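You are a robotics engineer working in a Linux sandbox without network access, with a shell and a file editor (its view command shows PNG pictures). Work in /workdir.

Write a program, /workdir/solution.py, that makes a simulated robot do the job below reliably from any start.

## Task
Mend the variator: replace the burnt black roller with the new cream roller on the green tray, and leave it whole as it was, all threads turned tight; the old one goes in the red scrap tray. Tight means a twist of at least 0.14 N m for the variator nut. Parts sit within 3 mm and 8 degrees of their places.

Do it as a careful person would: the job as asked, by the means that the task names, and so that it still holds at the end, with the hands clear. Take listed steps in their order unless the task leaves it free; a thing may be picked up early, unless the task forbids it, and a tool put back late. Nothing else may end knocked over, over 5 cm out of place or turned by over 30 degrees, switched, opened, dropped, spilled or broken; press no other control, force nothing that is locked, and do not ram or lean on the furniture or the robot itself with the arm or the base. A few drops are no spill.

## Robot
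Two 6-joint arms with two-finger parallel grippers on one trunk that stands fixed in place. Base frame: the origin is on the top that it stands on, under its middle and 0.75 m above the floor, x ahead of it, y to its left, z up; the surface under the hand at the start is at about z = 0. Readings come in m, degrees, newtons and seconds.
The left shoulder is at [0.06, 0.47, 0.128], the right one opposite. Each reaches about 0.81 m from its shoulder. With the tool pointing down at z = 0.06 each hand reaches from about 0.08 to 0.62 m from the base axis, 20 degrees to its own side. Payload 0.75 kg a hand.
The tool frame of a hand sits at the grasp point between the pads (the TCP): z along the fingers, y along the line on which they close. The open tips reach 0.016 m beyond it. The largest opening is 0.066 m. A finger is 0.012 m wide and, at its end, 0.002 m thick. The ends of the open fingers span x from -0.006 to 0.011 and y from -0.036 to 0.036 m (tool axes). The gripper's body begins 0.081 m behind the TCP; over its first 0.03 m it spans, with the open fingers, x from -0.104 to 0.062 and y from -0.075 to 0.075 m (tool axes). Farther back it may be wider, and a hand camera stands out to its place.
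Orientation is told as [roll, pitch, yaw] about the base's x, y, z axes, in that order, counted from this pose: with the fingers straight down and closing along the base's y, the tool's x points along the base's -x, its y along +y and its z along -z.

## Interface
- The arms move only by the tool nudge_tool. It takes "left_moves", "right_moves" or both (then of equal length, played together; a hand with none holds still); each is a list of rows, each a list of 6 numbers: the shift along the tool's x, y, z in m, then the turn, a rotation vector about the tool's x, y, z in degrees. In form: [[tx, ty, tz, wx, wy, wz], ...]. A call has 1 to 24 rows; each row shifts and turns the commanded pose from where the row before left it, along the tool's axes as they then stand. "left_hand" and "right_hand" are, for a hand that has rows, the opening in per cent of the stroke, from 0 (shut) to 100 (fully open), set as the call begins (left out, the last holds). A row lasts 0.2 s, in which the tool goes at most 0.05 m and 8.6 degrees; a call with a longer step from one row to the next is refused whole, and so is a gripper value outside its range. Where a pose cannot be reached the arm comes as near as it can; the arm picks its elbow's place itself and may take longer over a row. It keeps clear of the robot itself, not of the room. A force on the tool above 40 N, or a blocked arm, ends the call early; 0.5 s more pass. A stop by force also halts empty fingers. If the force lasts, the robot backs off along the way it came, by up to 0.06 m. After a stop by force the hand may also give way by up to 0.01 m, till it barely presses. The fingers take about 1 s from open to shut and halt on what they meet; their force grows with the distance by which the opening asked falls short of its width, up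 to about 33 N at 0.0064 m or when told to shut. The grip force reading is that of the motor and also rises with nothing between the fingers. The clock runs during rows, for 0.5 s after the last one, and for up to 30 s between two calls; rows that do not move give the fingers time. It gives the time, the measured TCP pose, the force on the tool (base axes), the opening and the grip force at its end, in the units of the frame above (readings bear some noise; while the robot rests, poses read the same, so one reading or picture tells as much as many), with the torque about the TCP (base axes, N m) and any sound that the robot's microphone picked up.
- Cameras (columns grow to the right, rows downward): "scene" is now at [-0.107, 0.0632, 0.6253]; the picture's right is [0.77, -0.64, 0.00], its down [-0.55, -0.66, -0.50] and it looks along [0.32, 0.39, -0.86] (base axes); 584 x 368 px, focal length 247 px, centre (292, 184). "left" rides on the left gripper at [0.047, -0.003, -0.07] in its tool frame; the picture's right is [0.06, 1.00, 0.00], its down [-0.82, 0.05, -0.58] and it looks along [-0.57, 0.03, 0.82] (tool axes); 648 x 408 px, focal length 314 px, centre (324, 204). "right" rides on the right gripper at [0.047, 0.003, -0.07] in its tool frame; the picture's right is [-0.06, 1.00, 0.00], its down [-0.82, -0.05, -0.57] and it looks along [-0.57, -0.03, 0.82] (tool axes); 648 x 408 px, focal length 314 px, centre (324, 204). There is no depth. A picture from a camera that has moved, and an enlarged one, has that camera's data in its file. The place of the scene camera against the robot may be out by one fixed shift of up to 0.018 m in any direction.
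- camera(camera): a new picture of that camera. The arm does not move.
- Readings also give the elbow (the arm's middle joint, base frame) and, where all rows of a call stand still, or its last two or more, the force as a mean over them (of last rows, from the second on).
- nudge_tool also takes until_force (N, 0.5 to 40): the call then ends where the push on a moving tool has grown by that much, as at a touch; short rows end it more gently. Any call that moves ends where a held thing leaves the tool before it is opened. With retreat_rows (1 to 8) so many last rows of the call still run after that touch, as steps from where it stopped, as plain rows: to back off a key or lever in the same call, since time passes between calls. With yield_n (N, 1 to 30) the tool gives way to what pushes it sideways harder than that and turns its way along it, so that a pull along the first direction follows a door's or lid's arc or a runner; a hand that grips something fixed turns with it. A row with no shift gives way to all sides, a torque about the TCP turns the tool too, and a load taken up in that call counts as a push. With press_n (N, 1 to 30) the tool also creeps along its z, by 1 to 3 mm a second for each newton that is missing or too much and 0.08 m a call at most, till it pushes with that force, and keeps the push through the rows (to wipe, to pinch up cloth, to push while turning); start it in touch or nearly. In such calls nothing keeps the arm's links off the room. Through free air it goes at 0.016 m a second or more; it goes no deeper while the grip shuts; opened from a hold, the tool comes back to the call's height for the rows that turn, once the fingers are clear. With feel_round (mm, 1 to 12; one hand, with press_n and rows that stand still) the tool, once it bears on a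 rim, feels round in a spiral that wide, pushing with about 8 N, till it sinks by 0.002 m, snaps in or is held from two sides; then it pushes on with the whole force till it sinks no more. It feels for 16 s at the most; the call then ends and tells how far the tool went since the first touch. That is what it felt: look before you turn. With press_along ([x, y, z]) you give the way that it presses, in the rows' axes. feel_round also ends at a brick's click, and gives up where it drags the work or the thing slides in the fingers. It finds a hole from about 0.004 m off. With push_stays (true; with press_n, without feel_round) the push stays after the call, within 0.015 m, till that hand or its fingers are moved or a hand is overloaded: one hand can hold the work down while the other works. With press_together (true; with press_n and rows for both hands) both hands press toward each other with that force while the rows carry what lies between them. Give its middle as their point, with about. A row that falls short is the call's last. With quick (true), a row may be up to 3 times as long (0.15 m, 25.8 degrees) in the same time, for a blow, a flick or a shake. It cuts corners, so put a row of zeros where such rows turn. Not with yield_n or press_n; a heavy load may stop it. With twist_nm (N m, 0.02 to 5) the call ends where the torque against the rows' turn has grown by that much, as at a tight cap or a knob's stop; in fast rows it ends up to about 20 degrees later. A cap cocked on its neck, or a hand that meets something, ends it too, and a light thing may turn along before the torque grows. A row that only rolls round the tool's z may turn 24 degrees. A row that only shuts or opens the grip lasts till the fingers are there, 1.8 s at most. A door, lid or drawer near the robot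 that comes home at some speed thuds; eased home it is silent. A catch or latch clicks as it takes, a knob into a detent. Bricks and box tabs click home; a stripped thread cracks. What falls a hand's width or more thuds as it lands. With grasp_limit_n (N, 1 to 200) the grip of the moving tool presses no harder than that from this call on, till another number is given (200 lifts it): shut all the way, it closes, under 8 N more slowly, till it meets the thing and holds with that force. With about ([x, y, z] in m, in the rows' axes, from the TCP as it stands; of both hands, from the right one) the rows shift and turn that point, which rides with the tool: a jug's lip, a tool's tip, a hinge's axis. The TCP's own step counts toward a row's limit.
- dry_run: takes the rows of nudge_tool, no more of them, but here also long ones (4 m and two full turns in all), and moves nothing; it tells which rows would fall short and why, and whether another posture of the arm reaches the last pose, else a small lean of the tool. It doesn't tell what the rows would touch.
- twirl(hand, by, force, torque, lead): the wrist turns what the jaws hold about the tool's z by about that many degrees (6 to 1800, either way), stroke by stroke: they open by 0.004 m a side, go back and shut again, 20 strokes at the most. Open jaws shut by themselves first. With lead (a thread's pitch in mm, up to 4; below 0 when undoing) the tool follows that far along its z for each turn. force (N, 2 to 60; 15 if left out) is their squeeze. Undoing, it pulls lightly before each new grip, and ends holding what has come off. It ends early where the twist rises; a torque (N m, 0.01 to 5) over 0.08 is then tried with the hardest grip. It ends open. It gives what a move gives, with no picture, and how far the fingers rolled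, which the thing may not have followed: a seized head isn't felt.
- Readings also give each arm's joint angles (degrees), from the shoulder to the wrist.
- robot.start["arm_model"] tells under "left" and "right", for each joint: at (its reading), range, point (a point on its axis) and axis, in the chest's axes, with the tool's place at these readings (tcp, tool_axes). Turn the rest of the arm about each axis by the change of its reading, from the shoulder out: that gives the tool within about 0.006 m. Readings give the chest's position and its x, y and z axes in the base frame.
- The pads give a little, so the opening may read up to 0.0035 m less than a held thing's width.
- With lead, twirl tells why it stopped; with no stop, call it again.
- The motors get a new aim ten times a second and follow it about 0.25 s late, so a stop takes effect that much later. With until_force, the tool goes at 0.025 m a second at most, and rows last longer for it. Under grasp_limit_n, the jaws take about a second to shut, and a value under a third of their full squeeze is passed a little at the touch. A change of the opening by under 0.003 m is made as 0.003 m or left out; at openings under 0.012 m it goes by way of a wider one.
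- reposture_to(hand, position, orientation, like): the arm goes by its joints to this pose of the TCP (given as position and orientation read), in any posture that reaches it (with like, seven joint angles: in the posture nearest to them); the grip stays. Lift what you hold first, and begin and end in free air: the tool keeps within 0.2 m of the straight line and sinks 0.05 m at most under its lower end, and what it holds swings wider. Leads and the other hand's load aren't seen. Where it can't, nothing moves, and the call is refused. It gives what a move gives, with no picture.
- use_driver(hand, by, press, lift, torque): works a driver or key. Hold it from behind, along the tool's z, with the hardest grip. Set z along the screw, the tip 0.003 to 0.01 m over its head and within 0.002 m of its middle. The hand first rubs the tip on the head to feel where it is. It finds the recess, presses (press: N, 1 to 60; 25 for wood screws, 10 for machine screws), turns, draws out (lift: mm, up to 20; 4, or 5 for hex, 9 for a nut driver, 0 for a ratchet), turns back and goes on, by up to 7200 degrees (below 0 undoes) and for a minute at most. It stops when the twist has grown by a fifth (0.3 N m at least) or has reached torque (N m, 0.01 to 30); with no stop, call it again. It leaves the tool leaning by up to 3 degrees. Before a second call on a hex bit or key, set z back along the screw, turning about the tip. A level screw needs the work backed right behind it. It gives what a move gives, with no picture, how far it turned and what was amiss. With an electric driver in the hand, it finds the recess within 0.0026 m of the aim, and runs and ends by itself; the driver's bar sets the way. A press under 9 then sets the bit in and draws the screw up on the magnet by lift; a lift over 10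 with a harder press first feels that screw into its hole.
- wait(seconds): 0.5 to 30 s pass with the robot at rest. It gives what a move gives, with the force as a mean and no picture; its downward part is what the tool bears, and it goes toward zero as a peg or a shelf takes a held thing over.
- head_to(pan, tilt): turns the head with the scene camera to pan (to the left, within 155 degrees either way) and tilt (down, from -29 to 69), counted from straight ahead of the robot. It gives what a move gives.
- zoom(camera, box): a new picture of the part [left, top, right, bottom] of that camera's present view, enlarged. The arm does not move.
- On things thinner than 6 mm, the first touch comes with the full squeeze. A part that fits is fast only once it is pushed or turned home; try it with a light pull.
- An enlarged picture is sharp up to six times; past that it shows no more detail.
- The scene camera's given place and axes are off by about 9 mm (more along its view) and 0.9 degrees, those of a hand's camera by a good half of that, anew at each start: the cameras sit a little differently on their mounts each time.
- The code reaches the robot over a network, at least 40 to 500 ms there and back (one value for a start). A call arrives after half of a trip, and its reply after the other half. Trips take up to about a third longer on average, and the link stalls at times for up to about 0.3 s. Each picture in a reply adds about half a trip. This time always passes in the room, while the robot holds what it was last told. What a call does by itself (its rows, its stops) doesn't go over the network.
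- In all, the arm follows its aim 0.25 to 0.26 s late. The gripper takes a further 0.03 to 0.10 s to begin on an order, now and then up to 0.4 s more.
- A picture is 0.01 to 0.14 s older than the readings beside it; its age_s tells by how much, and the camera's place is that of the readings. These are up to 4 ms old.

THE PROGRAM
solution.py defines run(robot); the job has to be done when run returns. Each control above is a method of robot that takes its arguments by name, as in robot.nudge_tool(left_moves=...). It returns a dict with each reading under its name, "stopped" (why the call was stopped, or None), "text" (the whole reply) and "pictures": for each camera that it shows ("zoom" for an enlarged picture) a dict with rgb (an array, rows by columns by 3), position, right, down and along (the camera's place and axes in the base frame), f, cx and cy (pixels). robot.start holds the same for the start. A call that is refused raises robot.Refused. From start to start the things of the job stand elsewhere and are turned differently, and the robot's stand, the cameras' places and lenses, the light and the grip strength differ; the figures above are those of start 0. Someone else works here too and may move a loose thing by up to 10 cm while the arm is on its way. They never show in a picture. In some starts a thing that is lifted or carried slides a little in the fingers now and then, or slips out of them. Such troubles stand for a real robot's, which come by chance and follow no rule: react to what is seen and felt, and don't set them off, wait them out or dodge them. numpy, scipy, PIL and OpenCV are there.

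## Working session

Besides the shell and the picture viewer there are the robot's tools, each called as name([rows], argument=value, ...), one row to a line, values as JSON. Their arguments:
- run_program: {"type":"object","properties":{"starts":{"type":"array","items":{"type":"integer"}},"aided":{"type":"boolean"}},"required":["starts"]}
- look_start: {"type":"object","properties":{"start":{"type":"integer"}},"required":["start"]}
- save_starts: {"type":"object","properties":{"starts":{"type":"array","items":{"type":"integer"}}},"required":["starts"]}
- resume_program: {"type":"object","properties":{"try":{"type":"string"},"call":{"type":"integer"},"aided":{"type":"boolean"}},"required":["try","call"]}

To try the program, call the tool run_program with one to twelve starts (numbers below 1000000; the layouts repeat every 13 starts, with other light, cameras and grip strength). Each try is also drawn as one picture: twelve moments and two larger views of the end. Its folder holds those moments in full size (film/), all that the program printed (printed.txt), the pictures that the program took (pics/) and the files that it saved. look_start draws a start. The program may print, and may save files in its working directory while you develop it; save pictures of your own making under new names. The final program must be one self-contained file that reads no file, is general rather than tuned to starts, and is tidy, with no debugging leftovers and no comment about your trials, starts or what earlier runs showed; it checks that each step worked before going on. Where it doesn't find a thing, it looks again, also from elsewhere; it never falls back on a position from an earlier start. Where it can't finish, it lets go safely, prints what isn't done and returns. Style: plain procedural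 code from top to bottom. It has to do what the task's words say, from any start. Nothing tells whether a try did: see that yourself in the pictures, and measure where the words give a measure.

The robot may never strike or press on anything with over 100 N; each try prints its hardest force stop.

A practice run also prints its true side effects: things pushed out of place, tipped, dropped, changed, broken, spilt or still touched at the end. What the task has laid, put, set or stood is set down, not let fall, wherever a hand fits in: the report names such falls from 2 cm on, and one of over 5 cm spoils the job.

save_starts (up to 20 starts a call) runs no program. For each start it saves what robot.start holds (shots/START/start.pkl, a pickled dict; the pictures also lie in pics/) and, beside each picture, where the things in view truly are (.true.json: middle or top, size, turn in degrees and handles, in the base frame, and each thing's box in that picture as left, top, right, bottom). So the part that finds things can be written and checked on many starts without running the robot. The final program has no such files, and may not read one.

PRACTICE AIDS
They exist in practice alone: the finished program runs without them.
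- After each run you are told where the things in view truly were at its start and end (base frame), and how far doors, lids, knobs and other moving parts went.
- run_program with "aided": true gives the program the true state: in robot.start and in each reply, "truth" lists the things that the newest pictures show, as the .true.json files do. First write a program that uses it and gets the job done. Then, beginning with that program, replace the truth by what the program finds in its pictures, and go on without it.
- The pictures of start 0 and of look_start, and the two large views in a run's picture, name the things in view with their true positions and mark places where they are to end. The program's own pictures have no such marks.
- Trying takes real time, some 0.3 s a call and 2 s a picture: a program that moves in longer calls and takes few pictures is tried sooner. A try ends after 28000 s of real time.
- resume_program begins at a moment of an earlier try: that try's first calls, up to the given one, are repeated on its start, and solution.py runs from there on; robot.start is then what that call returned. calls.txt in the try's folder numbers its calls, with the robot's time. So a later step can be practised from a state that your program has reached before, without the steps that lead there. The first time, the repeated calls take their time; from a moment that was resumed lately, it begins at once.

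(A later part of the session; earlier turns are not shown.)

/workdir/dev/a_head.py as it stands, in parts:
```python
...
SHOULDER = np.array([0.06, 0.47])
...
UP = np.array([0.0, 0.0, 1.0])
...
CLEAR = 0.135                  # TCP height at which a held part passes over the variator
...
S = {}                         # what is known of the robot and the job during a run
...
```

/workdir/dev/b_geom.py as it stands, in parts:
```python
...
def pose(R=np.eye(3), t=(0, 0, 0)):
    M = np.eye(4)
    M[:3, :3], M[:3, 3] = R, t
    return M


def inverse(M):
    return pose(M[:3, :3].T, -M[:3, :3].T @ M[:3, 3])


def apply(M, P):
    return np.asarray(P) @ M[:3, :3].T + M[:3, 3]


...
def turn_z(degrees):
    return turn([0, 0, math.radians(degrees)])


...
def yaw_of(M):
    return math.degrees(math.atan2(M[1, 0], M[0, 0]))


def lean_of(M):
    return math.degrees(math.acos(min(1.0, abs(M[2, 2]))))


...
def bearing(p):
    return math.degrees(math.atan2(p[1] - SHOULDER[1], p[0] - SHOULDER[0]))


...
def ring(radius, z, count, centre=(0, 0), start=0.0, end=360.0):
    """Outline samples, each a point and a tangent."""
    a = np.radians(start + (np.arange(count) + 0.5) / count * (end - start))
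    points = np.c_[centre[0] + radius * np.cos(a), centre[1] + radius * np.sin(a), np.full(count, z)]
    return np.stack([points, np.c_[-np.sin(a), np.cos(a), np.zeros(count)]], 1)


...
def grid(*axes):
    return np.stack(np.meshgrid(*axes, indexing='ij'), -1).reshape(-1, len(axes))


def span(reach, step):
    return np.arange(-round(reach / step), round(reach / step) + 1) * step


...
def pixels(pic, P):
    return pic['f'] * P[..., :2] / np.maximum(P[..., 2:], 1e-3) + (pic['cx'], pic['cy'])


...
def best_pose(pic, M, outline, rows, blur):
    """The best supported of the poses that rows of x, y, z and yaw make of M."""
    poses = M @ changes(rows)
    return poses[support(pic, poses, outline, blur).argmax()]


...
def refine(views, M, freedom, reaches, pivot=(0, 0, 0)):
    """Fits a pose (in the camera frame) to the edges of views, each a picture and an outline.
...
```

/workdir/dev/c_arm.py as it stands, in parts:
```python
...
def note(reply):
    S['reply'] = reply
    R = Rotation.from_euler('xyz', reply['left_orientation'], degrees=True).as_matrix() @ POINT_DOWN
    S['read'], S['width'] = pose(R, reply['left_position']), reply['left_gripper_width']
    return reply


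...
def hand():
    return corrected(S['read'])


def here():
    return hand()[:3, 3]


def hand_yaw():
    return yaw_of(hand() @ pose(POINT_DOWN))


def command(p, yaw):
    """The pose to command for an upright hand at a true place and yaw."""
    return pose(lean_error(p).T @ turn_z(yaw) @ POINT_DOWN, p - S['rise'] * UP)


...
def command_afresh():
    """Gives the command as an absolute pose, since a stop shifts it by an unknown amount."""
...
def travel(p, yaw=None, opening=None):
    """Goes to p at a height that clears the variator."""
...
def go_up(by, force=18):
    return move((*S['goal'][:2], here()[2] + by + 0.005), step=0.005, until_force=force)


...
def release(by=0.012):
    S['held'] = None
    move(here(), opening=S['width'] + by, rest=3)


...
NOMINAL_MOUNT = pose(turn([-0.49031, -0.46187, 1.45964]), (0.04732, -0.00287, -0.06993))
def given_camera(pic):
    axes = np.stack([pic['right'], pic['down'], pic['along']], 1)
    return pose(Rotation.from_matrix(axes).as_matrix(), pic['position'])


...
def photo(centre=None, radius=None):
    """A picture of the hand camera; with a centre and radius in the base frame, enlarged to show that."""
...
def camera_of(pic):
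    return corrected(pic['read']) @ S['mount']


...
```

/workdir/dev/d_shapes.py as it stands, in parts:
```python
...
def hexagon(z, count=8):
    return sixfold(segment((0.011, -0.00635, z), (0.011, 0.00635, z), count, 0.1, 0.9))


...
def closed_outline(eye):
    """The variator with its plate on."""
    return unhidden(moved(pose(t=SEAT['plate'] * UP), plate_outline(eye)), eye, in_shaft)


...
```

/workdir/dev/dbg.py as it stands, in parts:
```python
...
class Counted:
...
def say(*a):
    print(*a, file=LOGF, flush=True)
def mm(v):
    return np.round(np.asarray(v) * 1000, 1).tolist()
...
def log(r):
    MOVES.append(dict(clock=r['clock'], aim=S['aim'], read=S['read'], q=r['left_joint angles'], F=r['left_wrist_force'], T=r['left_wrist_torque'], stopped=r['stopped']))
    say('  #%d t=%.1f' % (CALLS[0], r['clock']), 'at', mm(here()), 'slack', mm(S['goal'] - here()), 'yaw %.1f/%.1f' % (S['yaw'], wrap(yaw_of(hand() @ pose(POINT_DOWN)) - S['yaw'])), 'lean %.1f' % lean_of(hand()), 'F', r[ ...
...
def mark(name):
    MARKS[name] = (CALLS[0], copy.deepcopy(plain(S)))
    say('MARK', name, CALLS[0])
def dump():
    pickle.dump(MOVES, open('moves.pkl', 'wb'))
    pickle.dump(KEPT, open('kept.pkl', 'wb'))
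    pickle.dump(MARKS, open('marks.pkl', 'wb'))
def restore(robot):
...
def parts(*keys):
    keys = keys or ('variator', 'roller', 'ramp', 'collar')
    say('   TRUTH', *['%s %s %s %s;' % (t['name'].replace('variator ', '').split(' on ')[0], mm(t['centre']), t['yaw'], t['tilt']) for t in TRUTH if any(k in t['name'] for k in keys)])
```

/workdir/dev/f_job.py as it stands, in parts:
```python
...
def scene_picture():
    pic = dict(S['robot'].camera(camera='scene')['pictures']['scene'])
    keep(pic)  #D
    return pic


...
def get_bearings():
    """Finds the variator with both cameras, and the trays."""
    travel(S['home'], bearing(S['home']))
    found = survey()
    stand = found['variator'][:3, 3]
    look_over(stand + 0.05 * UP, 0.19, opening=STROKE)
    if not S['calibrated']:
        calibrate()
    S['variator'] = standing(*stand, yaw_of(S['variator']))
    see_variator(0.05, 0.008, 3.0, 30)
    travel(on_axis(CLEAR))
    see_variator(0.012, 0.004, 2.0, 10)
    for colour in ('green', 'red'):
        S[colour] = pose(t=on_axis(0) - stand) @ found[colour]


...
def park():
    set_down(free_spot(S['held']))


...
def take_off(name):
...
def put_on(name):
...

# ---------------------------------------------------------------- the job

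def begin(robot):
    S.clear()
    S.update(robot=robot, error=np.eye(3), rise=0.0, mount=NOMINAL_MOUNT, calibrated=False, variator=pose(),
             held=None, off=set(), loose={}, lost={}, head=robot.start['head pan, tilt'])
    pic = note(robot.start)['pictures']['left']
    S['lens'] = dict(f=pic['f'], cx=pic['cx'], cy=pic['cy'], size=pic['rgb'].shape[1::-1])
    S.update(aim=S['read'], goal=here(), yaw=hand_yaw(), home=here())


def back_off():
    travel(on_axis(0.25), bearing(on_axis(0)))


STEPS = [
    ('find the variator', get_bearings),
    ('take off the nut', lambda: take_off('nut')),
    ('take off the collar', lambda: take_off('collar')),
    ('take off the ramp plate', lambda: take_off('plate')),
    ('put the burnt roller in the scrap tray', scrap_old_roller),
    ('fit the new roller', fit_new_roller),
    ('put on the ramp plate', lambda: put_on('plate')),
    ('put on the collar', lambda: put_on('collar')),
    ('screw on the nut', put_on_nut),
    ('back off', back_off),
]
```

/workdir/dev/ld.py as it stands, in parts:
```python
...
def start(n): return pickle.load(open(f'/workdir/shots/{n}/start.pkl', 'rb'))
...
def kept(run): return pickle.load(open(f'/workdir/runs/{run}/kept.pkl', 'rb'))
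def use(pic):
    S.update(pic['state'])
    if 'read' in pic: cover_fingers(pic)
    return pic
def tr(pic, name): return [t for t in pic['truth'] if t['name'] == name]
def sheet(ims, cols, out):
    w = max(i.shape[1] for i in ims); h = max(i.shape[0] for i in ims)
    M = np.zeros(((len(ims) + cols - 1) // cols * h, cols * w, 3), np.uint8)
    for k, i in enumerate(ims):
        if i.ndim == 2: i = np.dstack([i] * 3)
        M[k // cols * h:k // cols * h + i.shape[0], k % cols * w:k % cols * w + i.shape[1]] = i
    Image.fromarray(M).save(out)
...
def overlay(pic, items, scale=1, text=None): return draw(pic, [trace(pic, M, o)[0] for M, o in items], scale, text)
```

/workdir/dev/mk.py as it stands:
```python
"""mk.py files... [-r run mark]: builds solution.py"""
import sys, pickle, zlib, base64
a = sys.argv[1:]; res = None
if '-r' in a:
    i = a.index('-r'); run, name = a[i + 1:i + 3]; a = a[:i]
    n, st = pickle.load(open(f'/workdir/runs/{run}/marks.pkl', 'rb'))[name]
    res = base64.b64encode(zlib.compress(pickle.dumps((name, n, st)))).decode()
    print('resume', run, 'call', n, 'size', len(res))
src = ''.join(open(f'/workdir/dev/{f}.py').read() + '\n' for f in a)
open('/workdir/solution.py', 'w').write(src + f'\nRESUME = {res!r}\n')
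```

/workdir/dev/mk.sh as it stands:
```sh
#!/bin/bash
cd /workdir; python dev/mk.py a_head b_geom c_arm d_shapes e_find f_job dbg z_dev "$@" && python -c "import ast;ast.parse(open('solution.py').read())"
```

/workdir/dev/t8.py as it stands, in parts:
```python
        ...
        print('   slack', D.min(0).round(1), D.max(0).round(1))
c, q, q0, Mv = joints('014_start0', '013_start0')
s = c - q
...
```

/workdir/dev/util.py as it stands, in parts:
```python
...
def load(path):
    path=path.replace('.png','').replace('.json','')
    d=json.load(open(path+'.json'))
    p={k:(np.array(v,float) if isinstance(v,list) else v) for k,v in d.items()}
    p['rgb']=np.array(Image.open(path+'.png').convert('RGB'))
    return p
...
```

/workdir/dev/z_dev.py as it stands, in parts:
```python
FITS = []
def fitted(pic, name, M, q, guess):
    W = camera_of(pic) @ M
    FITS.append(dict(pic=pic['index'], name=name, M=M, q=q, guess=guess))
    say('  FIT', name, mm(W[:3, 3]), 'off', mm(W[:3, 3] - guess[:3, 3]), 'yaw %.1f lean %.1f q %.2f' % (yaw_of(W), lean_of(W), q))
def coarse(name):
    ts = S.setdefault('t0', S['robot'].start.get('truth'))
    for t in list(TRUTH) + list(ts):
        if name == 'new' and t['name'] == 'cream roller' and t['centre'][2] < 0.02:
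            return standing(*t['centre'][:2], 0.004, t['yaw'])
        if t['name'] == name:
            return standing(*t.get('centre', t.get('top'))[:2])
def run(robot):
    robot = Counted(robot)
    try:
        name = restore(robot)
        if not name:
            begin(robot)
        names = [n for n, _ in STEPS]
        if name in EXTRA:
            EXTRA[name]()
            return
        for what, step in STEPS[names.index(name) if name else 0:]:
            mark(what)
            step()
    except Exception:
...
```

```bash
cd /workdir/dev; python - <<'EOF'
s=open('f_job.py').read()
a=s.index('# ---------------------------------------------------------------- the job')
s=s[:a].rstrip()+'\n'
s=s.replace("travel(S['home'], bearing(S['home']))","travel(*S['home'])")
open('f_job.py','w').write(s)
open('h_run.py','w').write('''
# ---------------------------------------------------------------- the job

def begin(robot):
    S.clear()
    S.update(robot=robot, error=np.eye(3), rise=0.0, mount=NOMINAL_MOUNT, calibrated=False, variator=pose(),
             held=None, off=set(), loose={}, lost={}, head=robot.start['head pan, tilt'])
    pic = note(robot.start)['pictures']['left']
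    S['lens'] = dict(f=pic['f'], cx=pic['cx'], cy=pic['cy'], size=pic['rgb'].shape[1::-1])
    S.update(aim=S['read'], goal=here(), yaw=hand_yaw(), home=(here(), hand_yaw()))


def back_off():
    travel(*S['home'])


def recover():
    """After a trouble: draws back, finds the variator anew and empties the hand."""
    if not S['held']:
        release(0.008)
    go_up(max(0, CLEAR - here()[2]))
    get_bearings()
    if S['held']:
        park()


def attempt(what, step):
    for tried in range(3):
        try:
            if tried:
                recover()
            step()
            return True
        except (Trouble, S['robot'].Refused) as trouble:
            print(f'Could not {what}: {trouble}')
            say('TROUBLE', what, trouble); parts(); scene_picture(); photo()  #D
            if S['lost']: break  #D
    return False


STEPS = [
    ('find the variator', get_bearings),
    ('take off the nut', lambda: take_off('nut')),
    ('take off the collar', lambda: take_off('collar')),
    ('take off the ramp plate', lambda: take_off('plate')),
    ('put the burnt roller in the scrap tray', scrap_old_roller),
    ('fit the new roller', fit_new_roller),
    ('put on the ramp plate', lambda: put_on('plate')),
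    ('put on the collar', lambda: put_on('collar')),
    ('screw on the nut', put_on_nut),
    ('back off', back_off),
]
''')
open('z_dev.py','w').write('''FITS = []
def fitted(pic, name, M, q, guess):
    W = camera_of(pic) @ M
    FITS.append(dict(pic=pic['index'], name=name, M=M, q=q, guess=guess))
    say('  FIT', name, mm(W[:3, 3]), 'off', mm(W[:3, 3] - guess[:3, 3]), 'yaw %.1f lean %.1f q %.2f' % (yaw_of(W), lean_of(W), q))
def run(robot):
    robot = Counted(robot)
    try:
        name = restore(robot)
        if not name:
            begin(robot)
        else:
            command_afresh()
        names = [n for n, _ in STEPS]
        for what, step in STEPS[names.index(name) if name else 0:]:
            mark(what)
            if not attempt(what, step):
                print('GAVE UP'); say('GAVE UP'); break
        else:
            print('DONE')
    except Exception:
        say(traceback.format_exc()); print('FAILED', traceback.format_exc()[-300:])
    finally:
        dump(); pickle.dump(FITS, open('fits.pkl', 'wb'))
''')
EOF
sed -i 's/f_job dbg/f_job h_run dbg/' mk.sh; sed -i "/mark('nut over shaft')/d" f_job.py; ./mk.sh
```

```text
(no output)
```

run_program(starts=[1,8], aided=true)

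```text
start 1: the program ran to its end; ended at 351 s after 315 calls; force stops 0; side effects: va worn was dropped, not set down; picture: runs/017_start1/film.png
truly, at the start (base frame, m): variator pulley on its stand middle [0.305, 0.31, 0.045], turned -86.0 degrees; cream roller middle [0.207, 0.102, 0.014], turned 156.0 degrees; ramp plate middle [0.305, 0.31, 0.057], turned -86.0 degrees; variator nut middle [0.305, 0.31, 0.08], turned -86.0 degrees; scrap top [0.359, 0.154, 0.004], turned -173.0 degrees; clutch pressure plate middle [0.49, -0.328, 0.017], turned -80.0 degrees; cardboard scrap middle [0.53, -0.541, 0.001], turned -90.0 degrees; blue flat screwdriver middle [0.545, -0.361, 0.009], turned 93.0 degrees; worn brake shoe middle [0.475, -0.31, 0.013], turned 38.0 degrees; emery stick middle [0.394, -0.27, 0.003], turned 8.0 degrees; gear lever middle [0.629, -0.365, 0.026], turned -88.0 degrees; primary gear middle [0.666, -0.446, 0.059], turned -12.0 degrees; starter motor middle [0.661, -0.363, 0.036], turned -117.0 degrees; clutch plate middle [0.618, -0.29, 0.039], turned -72.0 degrees; float bowl middle [0.425, -0.187, 0.018], turned -120.0 degrees; finned cylinder middle [0.688, -0.445, 0.022], turned 105.0 degrees
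truly, at the end (base frame, m): variator pulley on its stand middle [0.305, 0.31, 0.045], turned -86.0 degrees; cream roller middle [0.308, 0.275, 0.04], turned -86.0 degrees; cream roller middle [0.337, 0.295, 0.04], turned -26.0 degrees; cream roller middle [0.302, 0.347, 0.04], turned 94.0 degrees; cream roller middle [0.273, 0.326, 0.04], turned 154.0 degrees; cream roller middle [0.207, 0.102, 0.014], turned 156.0 degrees; ramp plate middle [0.274, 0.445, 0.007], turned -59.0 degrees; spacer collar middle [0.181, 0.296, 0.005], turned -109.0 degrees; variator nut middle [0.218, 0.213, 0.007], turned 137.0 degrees; burnt black roller middle [0.302, 0.384, 0.008], turned -5.0 degrees; scrap top [0.359, 0.154, 0.004], turned -173.0 degrees; clutch pressure plate middle [0.49, -0.328, 0.017], turned -80.0 degrees; cardboard scrap middle [0.53, -0.541, 0.001], turned -90.0 degrees; blue flat screwdriver middle [0.545, -0.361, 0.009], turned 93.0 degrees; worn brake shoe middle [0.475, -0.31, 0.013], turned 38.0 degrees; green tray middle [0.207, 0.102, 0.006], turned -116.0 degrees
Could not take off the nut: the fingers did not close on the nut
Could not put the burnt roller in the scrap tray: the red tray is not where it was
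Could not put the burnt roller in the scrap tray: the old roller is not where it was
Could not put the burnt roller in the scrap tray: the old roller is not where it was
GAVE UP

start 8: the program ran to its end; ended at 344 s after 224 calls; force stops 0; side effects: va worn was dropped, not set down; picture: runs/017_start8/film.png
truly, at the start (base frame, m): variator pulley on its stand middle [0.138, 0.31, 0.045], turned -72.0 degrees; cream roller middle [0.19, 0.104, 0.014], turned 167.0 degrees; ramp plate middle [0.138, 0.31, 0.057], turned -72.0 degrees; variator nut middle [0.138, 0.31, 0.08], turned -72.0 degrees; scrap top [0.334, 0.153, 0.004], turned -82.0 degrees; clutch pressure plate middle [0.49, -0.328, 0.017], turned -80.0 degrees; green wire middle [0.461, 0.581, 0.078]; cardboard scrap middle [0.53, -0.541, 0.001], turned -90.0 degrees; blue flat screwdriver middle [0.545, -0.361, 0.009], turned 93.0 degrees; worn brake shoe middle [0.475, -0.31, 0.013], turned 38.0 degrees; emery stick middle [0.394, -0.27, 0.003], turned 8.0 degrees; gear lever middle [0.629, -0.365, 0.026], turned -88.0 degrees; primary gear middle [0.666, -0.446, 0.059], turned -12.0 degrees; starter motor middle [0.661, -0.363, 0.036], turned -117.0 degrees; clutch plate middle [0.618, -0.29, 0.039], turned -72.0 degrees; float bowl middle [0.425, -0.187, 0.018], turned -120.0 degrees
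truly, at the end (base frame, m): variator pulley on its stand middle [0.138, 0.31, 0.045], turned -72.0 degrees; cream roller middle [0.149, 0.276, 0.04], turned -72.0 degrees; cream roller middle [0.173, 0.303, 0.04], turned -12.0 degrees; cream roller middle [0.127, 0.344, 0.04], turned 108.0 degrees; cream roller middle [0.103, 0.317, 0.04], turned 168.0 degrees; cream roller middle [0.19, 0.104, 0.014], turned 167.0 degrees; ramp plate middle [0.275, 0.279, 0.007], turned -52.0 degrees; spacer collar middle [0.219, 0.41, 0.005], turned -30.0 degrees; variator nut middle [0.069, 0.213, 0.007], turned 168.0 degrees; burnt black roller middle [0.325, 0.493, 0.01], turned 121.0 degrees; scrap top [0.334, 0.153, 0.004], turned -82.0 degrees; green tray middle [0.19, 0.104, 0.006], turned -105.0 degrees; red scrap tray middle [0.334, 0.153, 0.009], turned -82.0 degrees; clutch pressure plate middle [0.49, -0.328, 0.017], turned -80.0 degrees; cardboard scrap middle [0.53, -0.541, 0.001], turned -90.0 degrees; blue flat screwdriver middle [0.545, -0.361, 0.009], turned 93.0 degrees
Could not put the burnt roller in the scrap tray: the red tray is not where it was
Could not put the burnt roller in the scrap tray: the old roller is not where it was
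Could not put the burnt roller in the scrap tray: the old roller is not where it was
GAVE UP
```

```bash
cd /workdir; cat > dev/L <<'EOF'
#!/bin/bash
# L run width [from-pattern] [to-pattern]
f=/workdir/runs/$1/log.txt
if [ -n "$3" ]; then sed -n "/$3/,/${4:-ZZZZ}/p" $f; else cat $f; fi | sed 's/(left hand): the force on the tool changed by as much as was asked; the commanded pose now lies on the row.s line, as far along as the tool got/UF/; s/; the commanded pose now lies on the row.s line, as far along as the tool got//; s/ lean / l/; s/ yaw / y/; s/slack/sl/; s/, /,/g; s/^  *//' | cut -c1-${2:-200}
EOF
dev/L 017_start1 150 | grep -v ^PIC | sed -n 1,32p; dev/L 017_start1 150 | grep -B12 -m1 TROUBLE; dev/L 017_start1 150 | grep -A6 -B8 'TROUBLE put' | head -60
```

```text
MARK find the variator 0
#1 t=1.0 at [305.9,347.6,309.3] sl [-0.9,0.5,0.1] y-0.1/0.0 l0.4 F [2.3,-1.6,2.9] Tz 0.02 w 0.066 0.1
TRAY green 0.76 [208.0,84.0,4.0]
TRAY red 0.66 [374.0,136.0,4.0]
STAND 0.14 [307.0,292.0,0.0]
#3 t=3.3 at [305.8,347.7,309.1] sl [-0.8,0.4,0.3] y-96.9/0.4 l0.4 F [2.4,-1.1,2.2] Tz -0.02 w 0.066 0.1
#4 t=4.8 at [340.4,336.6,194.6] sl [-0.7,0.8,-4.6] y-125.8/0.3 l0.5 F [0.4,0.1,1.8] Tz 0.0 w 0.066 0.1
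#6 t=6.5 at [340.6,337.9,191.2] sl [-0.9,-0.5,-1.2] y-101.8/-0.0 l0.2 F [1.0,-1.2,1.1] Tz 0.02 w 0.04 0.0
#8 t=8.6 at [340.5,337.9,191.0] sl [-0.8,-0.5,-1.0] y-101.8/-0.0 l0.2 F [0.7,0.1,0.8] Tz -0.01 w 0.066 0.1
MOUNT [-4.3,4.2,-1.9] 0.9386231899261475
FIT closed [299.8,309.6,1.9] off [-7.2,17.6,1.9] y-23.3 l1.7 q 0.94
#10 t=10.3 at [309.0,310.9,139.0] sl [-3.5,-0.8,-4.0] y-109.5/0.4 l0.5 F [1.3,-0.5,1.4] Tz -0.02 w 0.066 0.1
#11 t=11.1 at [308.8,311.2,138.5] sl [-3.3,-1.1,-3.5] y-109.5/0.4 l0.5 F [1.1,0.1,1.8] Tz -0.02 w 0.066 0.1
FIT closed [304.3,312.3,-0.1] off [-1.2,2.2,-0.1] y-23.1 l0.1 q 0.93
MARK take off the nut 12
#13 t=13.7 at [306.0,311.7,134.9] sl [-1.8,0.4,0.1] y-167.9/0.6 l0.1 F [1.6,-0.5,0.3] Tz 0.05 w 0.036 0.1
#14 t=14.5 at [305.5,312.2,121.0] sl [-1.3,-0.1,-3.0] y-167.9/0.3 l0.3 F [0.3,0.3,1.1] Tz -0.02 w 0.036 0.0
FIT closed [304.4,312.1,0.1] off [0.2,0.0,0.1] y-23.2 l0.2 q 0.87
FIT closed [304.3,312.5,-0.0] off [0.0,-0.0,-0.0] y-23.1 l0.0 q 0.90
NUT [0.3,0.0,74.1] y-26.8 q 0.54
TRUTH pulley [305.0,310.0,45.0] -86.0 0; nut [305.0,310.0,80.0] -86.0 0;
#17 t=16.2 at [305.2,312.3,118.9] sl [-2.0,0.0,-1.0] y-176.8/0.5 l0.3 F [1.7,-1.5,1.4] Tz -0.02 w 0.036 0.0
#18 t=17.6 at [305.1,312.0,106.1] sl [-2.7,0.5,-4.0] y-176.8/0.3 l0.6 F [1.1,0.0,1.5] Tz -0.02 w 0.036 0.0
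#19 t=18.6 at [304.0,312.3,98.8] sl [-2.2,0.6,-3.8] y-176.8/0.3 l0.6 F [0.1,-0.8,1.3] Tz -0.02 w 0.036 0.0
#20 t=19.4 at [304.0,312.6,95.3] sl [-2.0,0.4,-3.3] y-176.8/0.3 l0.6 F [0.3,-1.2,2.6] Tz 0.03 w 0.036 0.1
#21 t=20.2 at [304.2,312.3,93.7] sl [-2.0,0.6,-2.7] y-176.8/0.3 l0.6 F [1.1,-0.3,1.9] Tz 0.0 w 0.036 0.1
#22 t=21.7 at [304.4,313.1,93.1] sl [-0.2,-0.8,0.6] y-176.8/0.6 l0.3 F [-1.1,2.1,-0.1] Tz 0.1 w 0.0213 33.0
#23 t=24.7 at [304.3,312.6,93.3] sl [-0.1,-0.3,0.6] y-128.8/-0.5 l0.3 F [-0.6,-0.8,-0.9] Tz -0.05 w 0.021 33.1
#24 t=25.5 at [304.0,312.5,93.7] sl [0.2,-0.2,0.9] y-128.8/-0.5 l0.3 F [-1.0,0.5,-3.8] Tz -0.02 w 0.021 32.6
#25 t=28.6 at [304.2,313.3,94.6] sl [0.0,-1.0,-0.0] y135.2/-0.7 l0.2 F [-3.1,1.0,5.8] Tz -0.01 w 0.021 33.3
TURNED 311.9590352294864 75.6
#26 t=30.4 at [304.2,313.2,94.6] sl [0.0,0.1,0.0] y135.2/-0.2 l0.3 F [-1.4,-0.9,0.7] Tz -0.01 w 0.036 0.0
TURNED 300.49698253643425 75.2
#34 t=45.2 at [304.9,313.4,95.7] sl [-0.3,-0.3,-0.1] y135.3/-0.2 l0.1 F [-2.3,1.0,0.7] Tz 0.0 w 0.036 0.1
#35 t=48.8 at [305.1,313.4,95.8] sl [-0.5,-0.3,-0.2] y-164.7/0.4 l0.1 F [-2.2,-0.1,-0.5] Tz 0.01 w 0.036 0.1
PIC 8 #36
FIT closed [304.3,312.7,-0.1] off [-0.1,-0.1,-0.1] y-22.9 l0.0 q 0.79
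NUT [-0.7,-0.6,74.7] y-15.4 q 0.71
TRUTH pulley [305.0,310.0,45.0] -86.0 0; nut [305.0,310.0,83.0] 162.0 0;
#37 t=49.8 at [305.2,313.4,96.2] sl [-1.3,-0.8,-0.4] y-165.4/0.3 l0.0 F [0.8,0.3,-0.3] Tz 0.01 w 0.036 0.0
#38 t=50.6 at [305.0,312.0,96.1] sl [-1.9,0.1,-3.4] y-165.4/-0.0 l0.3 F [0.8,0.3,1.5] Tz -0.03 w 0.036 0.0
#39 t=51.4 at [304.9,312.0,95.0] sl [-2.4,0.7,-3.8] y-165.4/-0.0 l0.3 F [0.8,1.0,2.0] Tz -0.03 w 0.036 0.0
#40 t=52.1 at [304.1,312.6,93.4] sl [-2.1,0.7,-2.2] y-165.4/-0.0 l0.2 F [1.4,-0.8,1.0] Tz 0.01 w 0.036 0.1
#41 t=53.7 at [304.5,313.2,93.2] sl [-0.4,-0.6,0.2] y-165.4/0.1 l0.2 F [-0.4,0.2,-0.7] Tz 0.03 w 0.0255 32.6
TROUBLE take off the nut the fingers did not close on the nut
FIT old roller [272.4,295.1,58.1] off [0.2,1.4,-0.1] y-142.9 l0.7 q 0.75
IN HAND old roller [3.4,-0.7,26.6] -> [1.9,0.3,26.4] l0.2
TRUTH pulley [305.0,310.0,45.0] -86.0 0; cream roller [308.0,275.0,40.0] -86.0 89; cream roller [337.0,295.0,40.0] -26.0 89; cream roller [334.0,330.0
#196 t=245.5 at [274.9,295.3,127.2] sl [2.3,-0.1,7.8] y37.1/-0.3 l0.9 F [0.0,-0.5,-1.9] Tz 0.03 w 0.0138 32.9
#197 t=247.7 at [276.0,295.4,130.0] sl [1.2,-0.2,5.0] y-105.6/0.3 l0.8 F [0.3,-1.3,-1.7] Tz -0.01 w 0.0138 33.7
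#198 t=249.5 at [401.7,193.3,132.2] sl [3.8,-0.2,2.8] y-135.5/-0.0 l0.5 F [-3.4,3.2,-1.5] Tz 0.04 w 0.0138 32.8
PIC 36 #199
TRAY red 0.42 False
TROUBLE put the burnt roller in the scrap tray the red tray is not where it was
TRUTH pulley [305.0,310.0,45.0] -86.0 0; cream roller [308.0,275.0,40.0] -86.0 89; cream roller [337.0,295.0,40.0] -26.0 89; cream roller [273.0,326.0
PIC 37 #200
PIC 38 #201
#202 t=250.8 at [402.4,192.8,136.8] sl [3.1,0.3,3.2] y-135.5/-0.2 l0.7 F [-3.2,2.7,-1.7] Tz -0.03 w 0.0138 32.8
#203 t=252.5 at [405.4,191.8,307.9] sl [0.1,1.3,1.5] y-135.5/-0.4 l0.5 F [-4.5,3.7,-4.0] Tz -0.01 w 0.0138 33.0
#204 t=254.3 at [405.6,190.8,308.5] sl [-0.1,2.3,0.9] y-42.4/-0.5 l0.4 F [0.0,0.5,-0.9] Tz 0.02 w 0.0138 33.2
--
#289 t=326.4 at [191.0,370.5,65.3] sl [-1.0,-0.5,-895.0] y-138.0/-0.1 l0.4 F [-0.2,-0.9,-0.5] Tz 0.01 w 0.066 0.0
#290 t=327.2 at [191.0,370.5,65.3] sl [-1.0,-0.5,-897.5] y-138.0/-0.1 l0.4 F [-0.5,0.4,0.2] Tz 0.03 w 0.066 0.0
#291 t=328.0 at [191.0,370.5,65.3] sl [-1.0,-0.5,-900.0] y-138.0/-0.1 l0.4 F [0.5,-0.2,0.0] Tz -0.03 w 0.066 0.1 left hand out of reach,approached as 
#292 t=328.7 at [191.0,370.5,65.3] sl [-1.0,-0.5,-902.5] y-138.0/-0.1 l0.4 F [-0.4,0.0,-0.1] Tz -0.02 w 0.066 0.0
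#294 t=332.5 at [189.2,370.6,392.1] sl [1.8,-0.1,-326.8] y-138.0/-0.3 l0.3 F [-1.0,0.5,-4.1] Tz 0.01 w 0.066 0.1 left hand out of reach,approached as 
#295 t=333.2 at [189.3,370.6,392.3] sl [1.7,-0.1,-287.0] y-138.0/-0.2 l0.1 F [-1.0,0.9,-2.4] Tz 0.05 w 0.066 0.1 left hand out of reach,approached as 
PIC 42 #296
FIT old roller [187.3,375.3,33.7] off [-5.5,3.8,-5.2] y1.8 l0.6 q 0.18
TROUBLE put the burnt roller in the scrap tray the old roller is not where it was
TRUTH pulley [305.0,310.0,45.0] -86.0 0; cream roller [308.0,275.0,40.0] -86.0 89; cream roller [337.0,295.0,40.0] -26.0 89; cream roller [302.0,347.0
PIC 43 #297
PIC 44 #298
#299 t=334.5 at [189.5,370.4,393.5] sl [-0.2,0.2,-1.2] y-138.0/-0.2 l0.4 F [-1.3,0.7,-1.7] Tz -0.03 w 0.066 0.2 left hand out of reach,approached as f
#300 t=335.5 at [189.5,370.3,394.6] sl [-0.2,0.3,3.9] y-138.0/-0.2 l0.6 F [-0.5,0.9,-2.9] Tz 0.0 w 0.066 0.0 left hand out of reach,approached as far 
#301 t=337.3 at [189.5,369.9,395.1] sl [-0.2,0.7,3.4] y-41.2/-0.5 l0.9 F [-0.3,1.0,-1.2] Tz 0.04 w 0.066 0.0
--
#308 t=345.2 at [310.8,306.3,134.5] sl [-5.0,3.4,0.5] y-133.4/-0.1 l0.7 F [0.8,-1.3,1.0] Tz -0.05 w 0.066 0.0
PIC 47 #309
FIT open [304.4,312.6,-0.1] off [-1.5,2.9,-0.1] y-23.1 l0.2 q 0.83
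#310 t=347.7 at [310.6,306.8,132.6] sl [-4.8,2.9,2.5] y15.6/-0.5 l0.8 F [1.0,-0.2,0.2] Tz 0.01 w 0.066 0.0
#311 t=349.3 at [199.9,367.8,133.0] sl [-7.1,3.7,2.0] y42.1/-0.4 l1.2 F [1.4,-2.0,1.0] Tz -0.05 w 0.027 0.0
#312 t=350.0 at [198.8,369.1,110.2] sl [-6.0,2.4,-1.4] y42.1/-0.1 l1.6 F [0.2,-0.3,1.1] Tz -0.01 w 0.027 0.0
PIC 48 #313
FIT old roller [197.6,380.5,39.2] off [4.8,9.0,0.4] y91.3 l0.0 q 0.06
TROUBLE put the burnt roller in the scrap tray the old roller is not where it was
TRUTH pulley [305.0,310.0,45.0] -86.0 0; cream roller [308.0,275.0,40.0] -86.0 89; cream roller [337.0,295.0,40.0] -26.0 89; cream roller [302.0,347.0
PIC 49 #314
PIC 50 #315
GAVE UP
```

```bash
cd /workdir/dev; cat > t10.py <<'EOF'
exec(open('ld.py').read())
K=kept('017_start1'); K8=kept('017_start8')
ims=[]
for p in (K[6],K[8],K[36]):
    use(p); im=p['rgb'].copy(); im[p['covered']>0]//=2; ims.append(im)
p=[k for k in K8 if 'read' in k and k['f']<400][3]; use(p); im=p['rgb'].copy(); im[p['covered']>0]//=2; ims.append(im)
sheet(ims,2,'../pics/m.png')
EOF
python t10.py; cd ..; dev/L 017_start8 150 | grep -B12 -m1 TROUBLE; dev/L 017_start8 150 | grep -E "^(NUT|TURNED|TRUTH pul.*nut)" | head -30 | tr '\n' ' ' | sed 's/TRUTH pulley[^;]*;//g'
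```

```text
#176 t=267.9 at [121.8,288.3,56.7] sl [-1.3,-0.6,1.1] y50.3/-0.3 l0.3 F [-3.7,-2.8,1.7] Tz -0.02 w 0.014 32.5
TRUTH pulley [138.0,310.0,45.0] -72.0 0; cream roller [149.0,276.0,40.0] -72.0 89; cream roller [173.0,303.0,40.0] -12.0 90; cream roller [162.0,337.0
#177 t=270.1 at [123.9,292.4,85.8] sl [-3.4,-4.7,5.9] y50.3/0.2 l1.4 F [0.8,-0.8,-2.3] Tz 0.03 w 0.0138 32.8
PIC 28 #178
FIT old roller [121.7,290.2,58.1] off [0.6,0.8,-0.9] y-129.4 l1.7 q 0.73
IN HAND old roller [4.8,0.0,26.7] -> [4.0,-0.1,27.5] l0.6
TRUTH pulley [138.0,310.0,45.0] -72.0 0; cream roller [149.0,276.0,40.0] -72.0 89; cream roller [173.0,303.0,40.0] -12.0 90; cream roller [162.0,337.0
#179 t=272.2 at [124.7,291.2,127.8] sl [-4.2,-3.5,7.2] y50.3/0.3 l1.4 F [0.7,-0.2,-1.7] Tz -0.02 w 0.0138 32.8
#180 t=275.0 at [123.2,290.7,130.0] sl [-2.7,-3.0,5.0] y-138.8/0.4 l0.9 F [0.4,-0.1,-0.6] Tz 0.0 w 0.0138 32.8
#181 t=277.6 at [368.8,188.6,129.5] sl [0.4,-2.4,5.5] y-139.7/0.3 l0.7 F [-2.2,2.1,-1.2] Tz 0.01 w 0.0138 33.2
PIC 29 #182
TRAY red 0.42 False
TROUBLE put the burnt roller in the scrap tray the red tray is not where it was
NUT [-0.5,0.1,72.8] y-9.6 q 0.84  nut [138.0,310.0,80.0] -72.0 0; TURNED 325.27998078556766 74.4 NUT [-0.8,0.1,74.1] y14.7 q 0.85  nut [138.0,310.0,82.0] -107.0 0; TURNED 301.0709093475578 75.6 NUT [-0.8,0.1,75.6] y14.9 q 0.85  nut [138.0,310.0,83.0] -167.0 0; TURNED 300.9851022779616 77.1 NUT [-0.5,0.1,77.4] y15.2 q 0.80  nut [138.0,310.0,85.0] 133.0 0; TURNED 300.2469579688699 78.8 NUT [-0.7,0.1,78.5] y14.7 q 0.85  nut [138.0,310.0,86.0] 72.0 0; TURNED 301.03101022356157 80.0 NUT [-0.7,0.1,80.0] y14.7 q 0.84  nut [138.0,310.0,88.0] 13.0 0; TURNED 301.1046192920935 81.5 NUT [-0.7,0.1,81.5] y15.0 q 0.87  nut [138.0,310.0,89.0] -47.0 0; TURNED 300.56601481558357 82.9 NUT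 [-0.7,0.1,82.9] y14.9 q 0.84  nut [138.0,310.0,91.0] -107.0 0; TURNED 300.8743915441976 84.4 
```

View /workdir/pics/m.png

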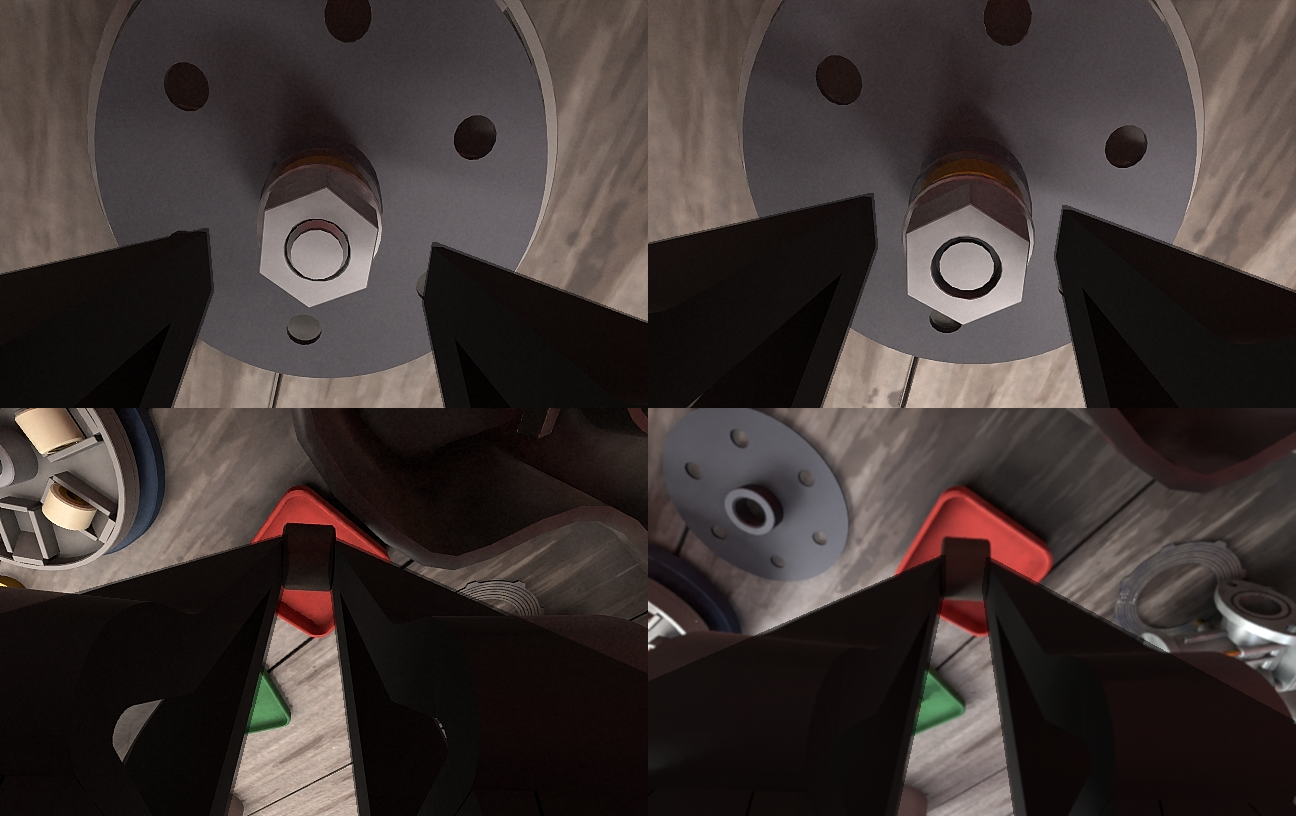

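```bash
cd /workdir/dev; cat > t10.py <<'EOF'
exec(open('ld.py').read())
K=kept('017_start1'); K8=kept('017_start8')
def ray(p,u,v):
    use(p); C=camera_of(p); return C[:3,3], C[:3,:3]@np.array([(u-p['cx'])/p['f'],(v-p['cy'])/p['f'],1])
for a,b in (((435,157),(547,82)),):
    o1,d1=ray(K[36],*a); o2,d2=ray(K8[29],*b)
    t=np.linalg.lstsq(np.c_[d1,-d2],o2-o1,rcond=None)[0]; print(mm(o1+t[0]*d1),mm(o2+t[1]*d2))
# rim silhouette of the tub at several heights
for z in (0.08,0.1,0.12):
    for p,pts in ((K[36],((298,10),(330,80),(400,145),(435,157),(500,120),(560,100))),(K8[29],((450,15),(500,58),(547,82),(590,68),(640,45)))):
        print(z,[mm((o+d*(z-o[2])/d[2])[:2]) for o,d in (ray(p,*q) for q in pts)])
# nut fits with free position
ims=[]
for run in ('017_start1','017_start8','014_start0'):
    K=kept(run); F=pickle.load(open(f'../runs/{run}/fits.pkl','rb'))
    for f in F:
        p=K[f['pic']]
        if f['name']!='closed' or f['pic']>17 or not tr(p,'variator nut') or p['f']<380: continue
        use(p); t=tr(p,'variator nut')[0]; foot=t['centre'][2]-0.0065
        if foot<0.07: continue
        V=f['M']; outline=np.concatenate([hexagon(0.013), ring(0.0064, 0.013, 24)])
        M=best_pose(p,V,outline,grid(span(0.002,0.0005),span(0.002,0.0005),[foot],span(30,3)),2.0)
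        M,q=refine([(p,outline)],M,[0.002,0.002,0.003,0.1,0.1,3],(4,3,2,2),0.013*UP)
        M2,q2=refine([(p,outline)],best_pose(p,V,outline,grid(span(0.002,0.0005),span(0.002,0.0005),[foot],span(30,3)),2.0),[0.002,0.002,0.00001,0.1,0.1,3],(4,3,2,2),0.013*UP)
        eye=inverse(V)[:3,3]; A=turn_z(-math.degrees(math.atan2(eye[1],eye[0])))
        print(run,f['pic'],mm(foot),mm(A@(inverse(V)@M)[:3,3]),'%.2f'%q,mm(A@(inverse(V)@M2)[:3,3]),'%.2f'%q2,'eye',mm(A@eye))
        if len(ims)<2 : ims.append(overlay(p,[(M,outline),(V,closed_outline(eye))],2)[200:800,300:1000])
sheet(ims,2,'../pics/m.png')
EOF
python t10.py
```

```text
[431.4, 172.9, 126.3] [431.1, 171.0, 127.5]
0.08 [[423.7, 222.7], [416.9, 198.6], [421.7, 159.1], [429.9, 144.3], [458.0, 141.2], [478.9, 133.2]]
0.08 [[432.4, 184.8], [437.6, 160.1], [445.9, 139.5], [459.3, 132.9], [474.7, 128.0]]
0.1 [[425.3, 222.4], [419.6, 202.2], [423.7, 169.0], [430.5, 156.6], [454.1, 154.0], [471.6, 147.3]]
0.1 [[428.4, 190.7], [432.7, 170.1], [439.7, 152.8], [450.9, 147.2], [463.8, 143.1]]
0.12 [[427.0, 222.2], [422.4, 205.8], [425.6, 179.0], [431.2, 169.0], [450.2, 166.9], [464.4, 161.5]]
0.12 [[424.3, 196.7], [427.8, 180.0], [433.5, 166.0], [442.5, 161.5], [452.9, 158.2]]
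017_start1 3 73.5 [-1.0, 0.2, 71.5] 0.79 [-0.1, 0.2, 73.5] 0.85 eye [81.3, 0.0, 262.4]
017_start1 4 73.5 [-0.6, 0.1, 71.9] 0.77 [-0.0, 0.1, 73.5] 0.60 eye [43.2, -0.0, 210.2]
017_start1 5 73.5 [-0.8, -0.1, 71.7] 0.77 [-0.1, -0.1, 73.5] 0.55 eye [43.6, -0.0, 192.6]
017_start1 6 73.5 [-0.8, -0.1, 71.8] 0.78 [0.0, -0.1, 73.5] 0.41 eye [43.7, 0.0, 192.5]
017_start1 7 75.5 [-0.7, -0.1, 73.6] 0.70 [0.3, -0.1, 75.5] 0.54 eye [43.0, -0.0, 166.5]
017_start1 8 76.5 [-0.7, -0.1, 75.1] 0.77 [0.1, -0.1, 76.5] 0.56 eye [43.8, 0.0, 167.9]
017_start1 12 76.5 [-1.1, 0.0, 74.4] 0.88 [-0.0, 0.0, 76.5] 0.88 eye [86.8, 0.0, 266.7]
017_start1 13 76.5 [-0.8, 0.1, 74.4] 0.74 [0.0, 0.1, 76.5] 0.54 eye [42.9, -0.0, 206.2]
017_start1 14 76.5 [-0.8, -0.1, 74.6] 0.76 [0.1, -0.1, 76.5] 0.57 eye [43.2, 0.0, 194.0]
017_start1 15 76.5 [-0.8, -0.1, 74.7] 0.72 [0.0, -0.1, 76.5] 0.50 eye [43.0, -0.0, 193.7]
017_start1 16 78.5 [-0.7, 0.1, 76.6] 0.74 [0.5, 0.0, 78.5] 0.45 eye [43.0, -0.0, 168.3]
017_start1 17 79.5 [-0.7, 0.0, 78.0] 0.80 [0.1, 0.0, 79.5] 0.55 eye [43.5, -0.0, 171.2]
017_start8 3 73.5 [-0.0, 0.3, 74.1] 0.82 [-0.4, 0.3, 73.5] 0.80 eye [102.6, -0.0, 261.6]
017_start8 4 73.5 [-0.2, 0.1, 73.1] 0.84 [-0.0, 0.1, 73.5] 0.77 eye [51.9, 0.0, 208.5]
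017_start8 5 73.5 [-0.5, 0.1, 72.7] 0.83 [-0.2, 0.1, 73.5] 0.87 eye [50.6, -0.0, 194.3]
017_start8 6 73.5 [-0.6, 0.0, 72.6] 0.83 [-0.2, 0.0, 73.5] 0.85 eye [50.5, 0.0, 194.1]
017_start8 7 75.5 [-0.6, 0.1, 74.3] 0.87 [0.1, 0.1, 75.5] 0.52 eye [52.8, -0.0, 166.8]
017_start8 8 76.5 [-0.7, 0.1, 75.7] 0.87 [-0.2, 0.1, 76.5] 0.72 eye [52.0, -0.0, 168.7]
017_start8 9 78.5 [-0.6, 0.1, 77.3] 0.82 [0.3, 0.2, 78.5] 0.60 eye [52.7, 0.0, 170.2]
017_start8 10 79.5 [-0.6, 0.1, 78.7] 0.85 [-0.1, 0.2, 79.5] 0.73 eye [51.7, -0.0, 171.4]
017_start8 11 81.5 [-0.6, 0.1, 80.2] 0.83 [0.3, 0.2, 81.5] 0.48 eye [51.7, -0.0, 172.7]
017_start8 12 82.5 [-0.7, 0.1, 81.6] 0.87 [-0.1, 0.1, 82.5] 0.67 eye [52.5, 0.0, 174.2]
017_start8 13 84.5 [-0.6, 0.1, 83.1] 0.84 [0.2, 0.1, 84.5] 0.48 eye [51.8, -0.0, 176.4]
014_start0 2 73.5 [-0.4, 0.1, 72.8] 0.87 [-0.1, 0.1, 73.5] 0.87 eye [46.5, -0.0, 207.4]
014_start0 3 73.5 [-0.5, 0.1, 72.6] 0.83 [-0.2, 0.1, 73.5] 0.77 eye [46.9, -0.0, 186.5]
014_start0 4 73.5 [-0.6, 0.2, 72.4] 0.84 [-0.1, 0.1, 73.5] 0.73 eye [46.9, -0.0, 186.4]
014_start0 5 75.5 [-0.6, 0.0, 74.1] 0.88 [0.3, 0.1, 75.5] 0.57 eye [47.9, -0.0, 166.1]
014_start0 6 76.5 [-0.6, -0.0, 75.5] 0.87 [-0.0, 0.0, 76.5] 0.70 eye [47.7, -0.0, 168.6]
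014_start0 7 78.5 [-0.6, 0.0, 77.0] 0.82 [0.4, 0.1, 78.5] 0.55 eye [48.0, -0.0, 169.6]
014_start0 8 79.5 [-0.6, 0.1, 78.4] 0.82 [0.1, 0.0, 79.5] 0.52 eye [47.8, 0.0, 170.6]
014_start0 9 81.5 [-0.6, 0.1, 79.9] 0.84 [0.4, 0.1, 81.5] 0.50 eye [47.5, -0.0, 171.8]
014_start0 10 82.5 [-0.7, 0.1, 81.3] 0.87 [0.1, 0.1, 82.5] 0.57 eye [47.7, 0.0, 172.9]
014_start0 11 84.5 [-0.7, 0.1, 82.8] 0.82 [0.4, 0.1, 84.5] 0.45 eye [47.6, 0.0, 173.9]
```

```bash
cd /workdir/dev; cat > x7.py <<'EOF'
RESUME=None
def run(robot):
    begin(robot)
    def rows(poses):
        out=[]; path=[S['aim']]+poses
        for a,b in zip(path,path[1:]):
            st=inverse(a)@b; out.append([*st[:3,3].tolist(),*Rotation.from_matrix(st[:3,:3]).as_rotvec(True).tolist()])
        return out
    for b in (-30,-90):
      for z in (0.015,0.055):
        for rel in (0,45,90,135,160,-45,-90,-135):
            d=turn_z(b)[:2,0]
            ps=[command(np.array([*(SHOULDER+0.25*d),0.2]),b)]+[command(np.array([*(SHOULDER+r*d),z]),b+rel) for r in np.arange(0.26,0.075,-0.01)]
            r=robot.dry_run(left_moves=rows(ps))
            say(b,z,rel,r['text'][:260].replace('\n',' '))
    for x in (0.0,0.06,0.12):
        for rel in (0,90,-90):
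            ps=[command(np.array([x,0.25,0.2]),-90)]+[command(np.array([x,y,0.015]),bearing((x,y))+rel) for y in np.arange(0.26,-0.12,-0.02)]
            say('mast',x,rel,robot.dry_run(left_moves=rows(ps))['text'][:260].replace('\n',' '))
    for b in (-45,):
        d=turn_z(b)[:2,0]
        ps=[command(np.array([*(SHOULDER+r*d),0.015]),b) for r in np.arange(0.4,0.8,0.02)]
        say('far',robot.dry_run(left_moves=rows(ps))['text'][:260].replace('\n',' '))
    travel(np.array([0.2,0.2,0.2]),0)
    pic=dict(robot.camera(camera='scene')['pictures']['scene'])
    for yaw in (0,-90,-180):
        travel(np.array([0.2,0.2,0.2]),yaw)
        u,v=pixels(pic,apply(inverse(given_camera(pic)),np.array([0.2,0.2,0.27])))
        robot.zoom(camera='scene',box=[int(u-100),max(0,int(v-65)),int(u+100),max(0,int(v-65))+126])
EOF
cd ..; python dev/mk.py a_head b_geom c_arm d_shapes e_find f_job h_run dbg x7
```

```text
(no output)
```

run_program(starts=[2], aided=true)

```text
start 2: the program ran to its end; ended at 14 s after 52 calls; force stops 0; side effects: none; picture: runs/018_start2/film.png
truly, at the start (base frame, m): variator pulley on its stand middle [0.29, 0.28, 0.045], turned -89.0 degrees; cream roller middle [0.208, 0.126, 0.014], turned -155.0 degrees; ramp plate middle [0.29, 0.28, 0.057], turned -89.0 degrees; variator nut middle [0.29, 0.28, 0.08], turned -89.0 degrees; scrap top [0.351, 0.14, 0.004], turned 97.0 degrees; clutch pressure plate middle [0.49, -0.328, 0.017], turned -80.0 degrees; cardboard scrap middle [0.53, -0.541, 0.001], turned -90.0 degrees; blue flat screwdriver middle [0.545, -0.361, 0.009], turned 93.0 degrees; green wire middle [0.461, 0.581, 0.078]; worn brake shoe middle [0.475, -0.31, 0.013], turned 38.0 degrees; emery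 stick middle [0.394, -0.27, 0.003], turned 8.0 degrees; gear lever middle [0.629, -0.365, 0.026], turned -88.0 degrees; primary gear middle [0.666, -0.446, 0.059], turned -12.0 degrees; starter motor middle [0.661, -0.363, 0.036], turned -117.0 degrees; clutch plate middle [0.618, -0.29, 0.039], turned -72.0 degrees; float bowl middle [0.425, -0.187, 0.018], turned -120.0 degrees
truly, at the end (base frame, m): variator pulley on its stand middle [0.29, 0.28, 0.045], turned -89.0 degrees; cream roller middle [0.208, 0.126, 0.014], turned -155.0 degrees; ramp plate middle [0.29, 0.28, 0.057], turned -89.0 degrees; scrap top [0.351, 0.14, 0.004], turned 97.0 degrees; green tray middle [0.208, 0.126, 0.006], turned -67.0 degrees; clutch pressure plate middle [0.49, -0.328, 0.017], turned -80.0 degrees; cardboard scrap middle [0.53, -0.541, 0.001], turned -90.0 degrees; blue flat screwdriver middle [0.545, -0.361, 0.009], turned 93.0 degrees; red scrap tray middle [0.351, 0.14, 0.009], turned 97.0 degrees; worn brake shoe middle [0.475, -0.31, 0.013], turned 38.0 degrees; emery stick middle [0.394, -0.27, 0.003], turned 8.0 degrees; gear lever middle [0.629, -0.365, 0.026], turned -88.0 degrees; primary gear middle [0.666, -0.446, 0.059], turned -12.0 degrees; starter motor middle [0.661, -0.363, 0.036], turned -117.0 degrees; clutch plate middle [0.618, -0.29, 0.039], turned -72.0 degrees; fuel tap middle [0.274, -0.063, 0.013], turned -96.0 degrees
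```

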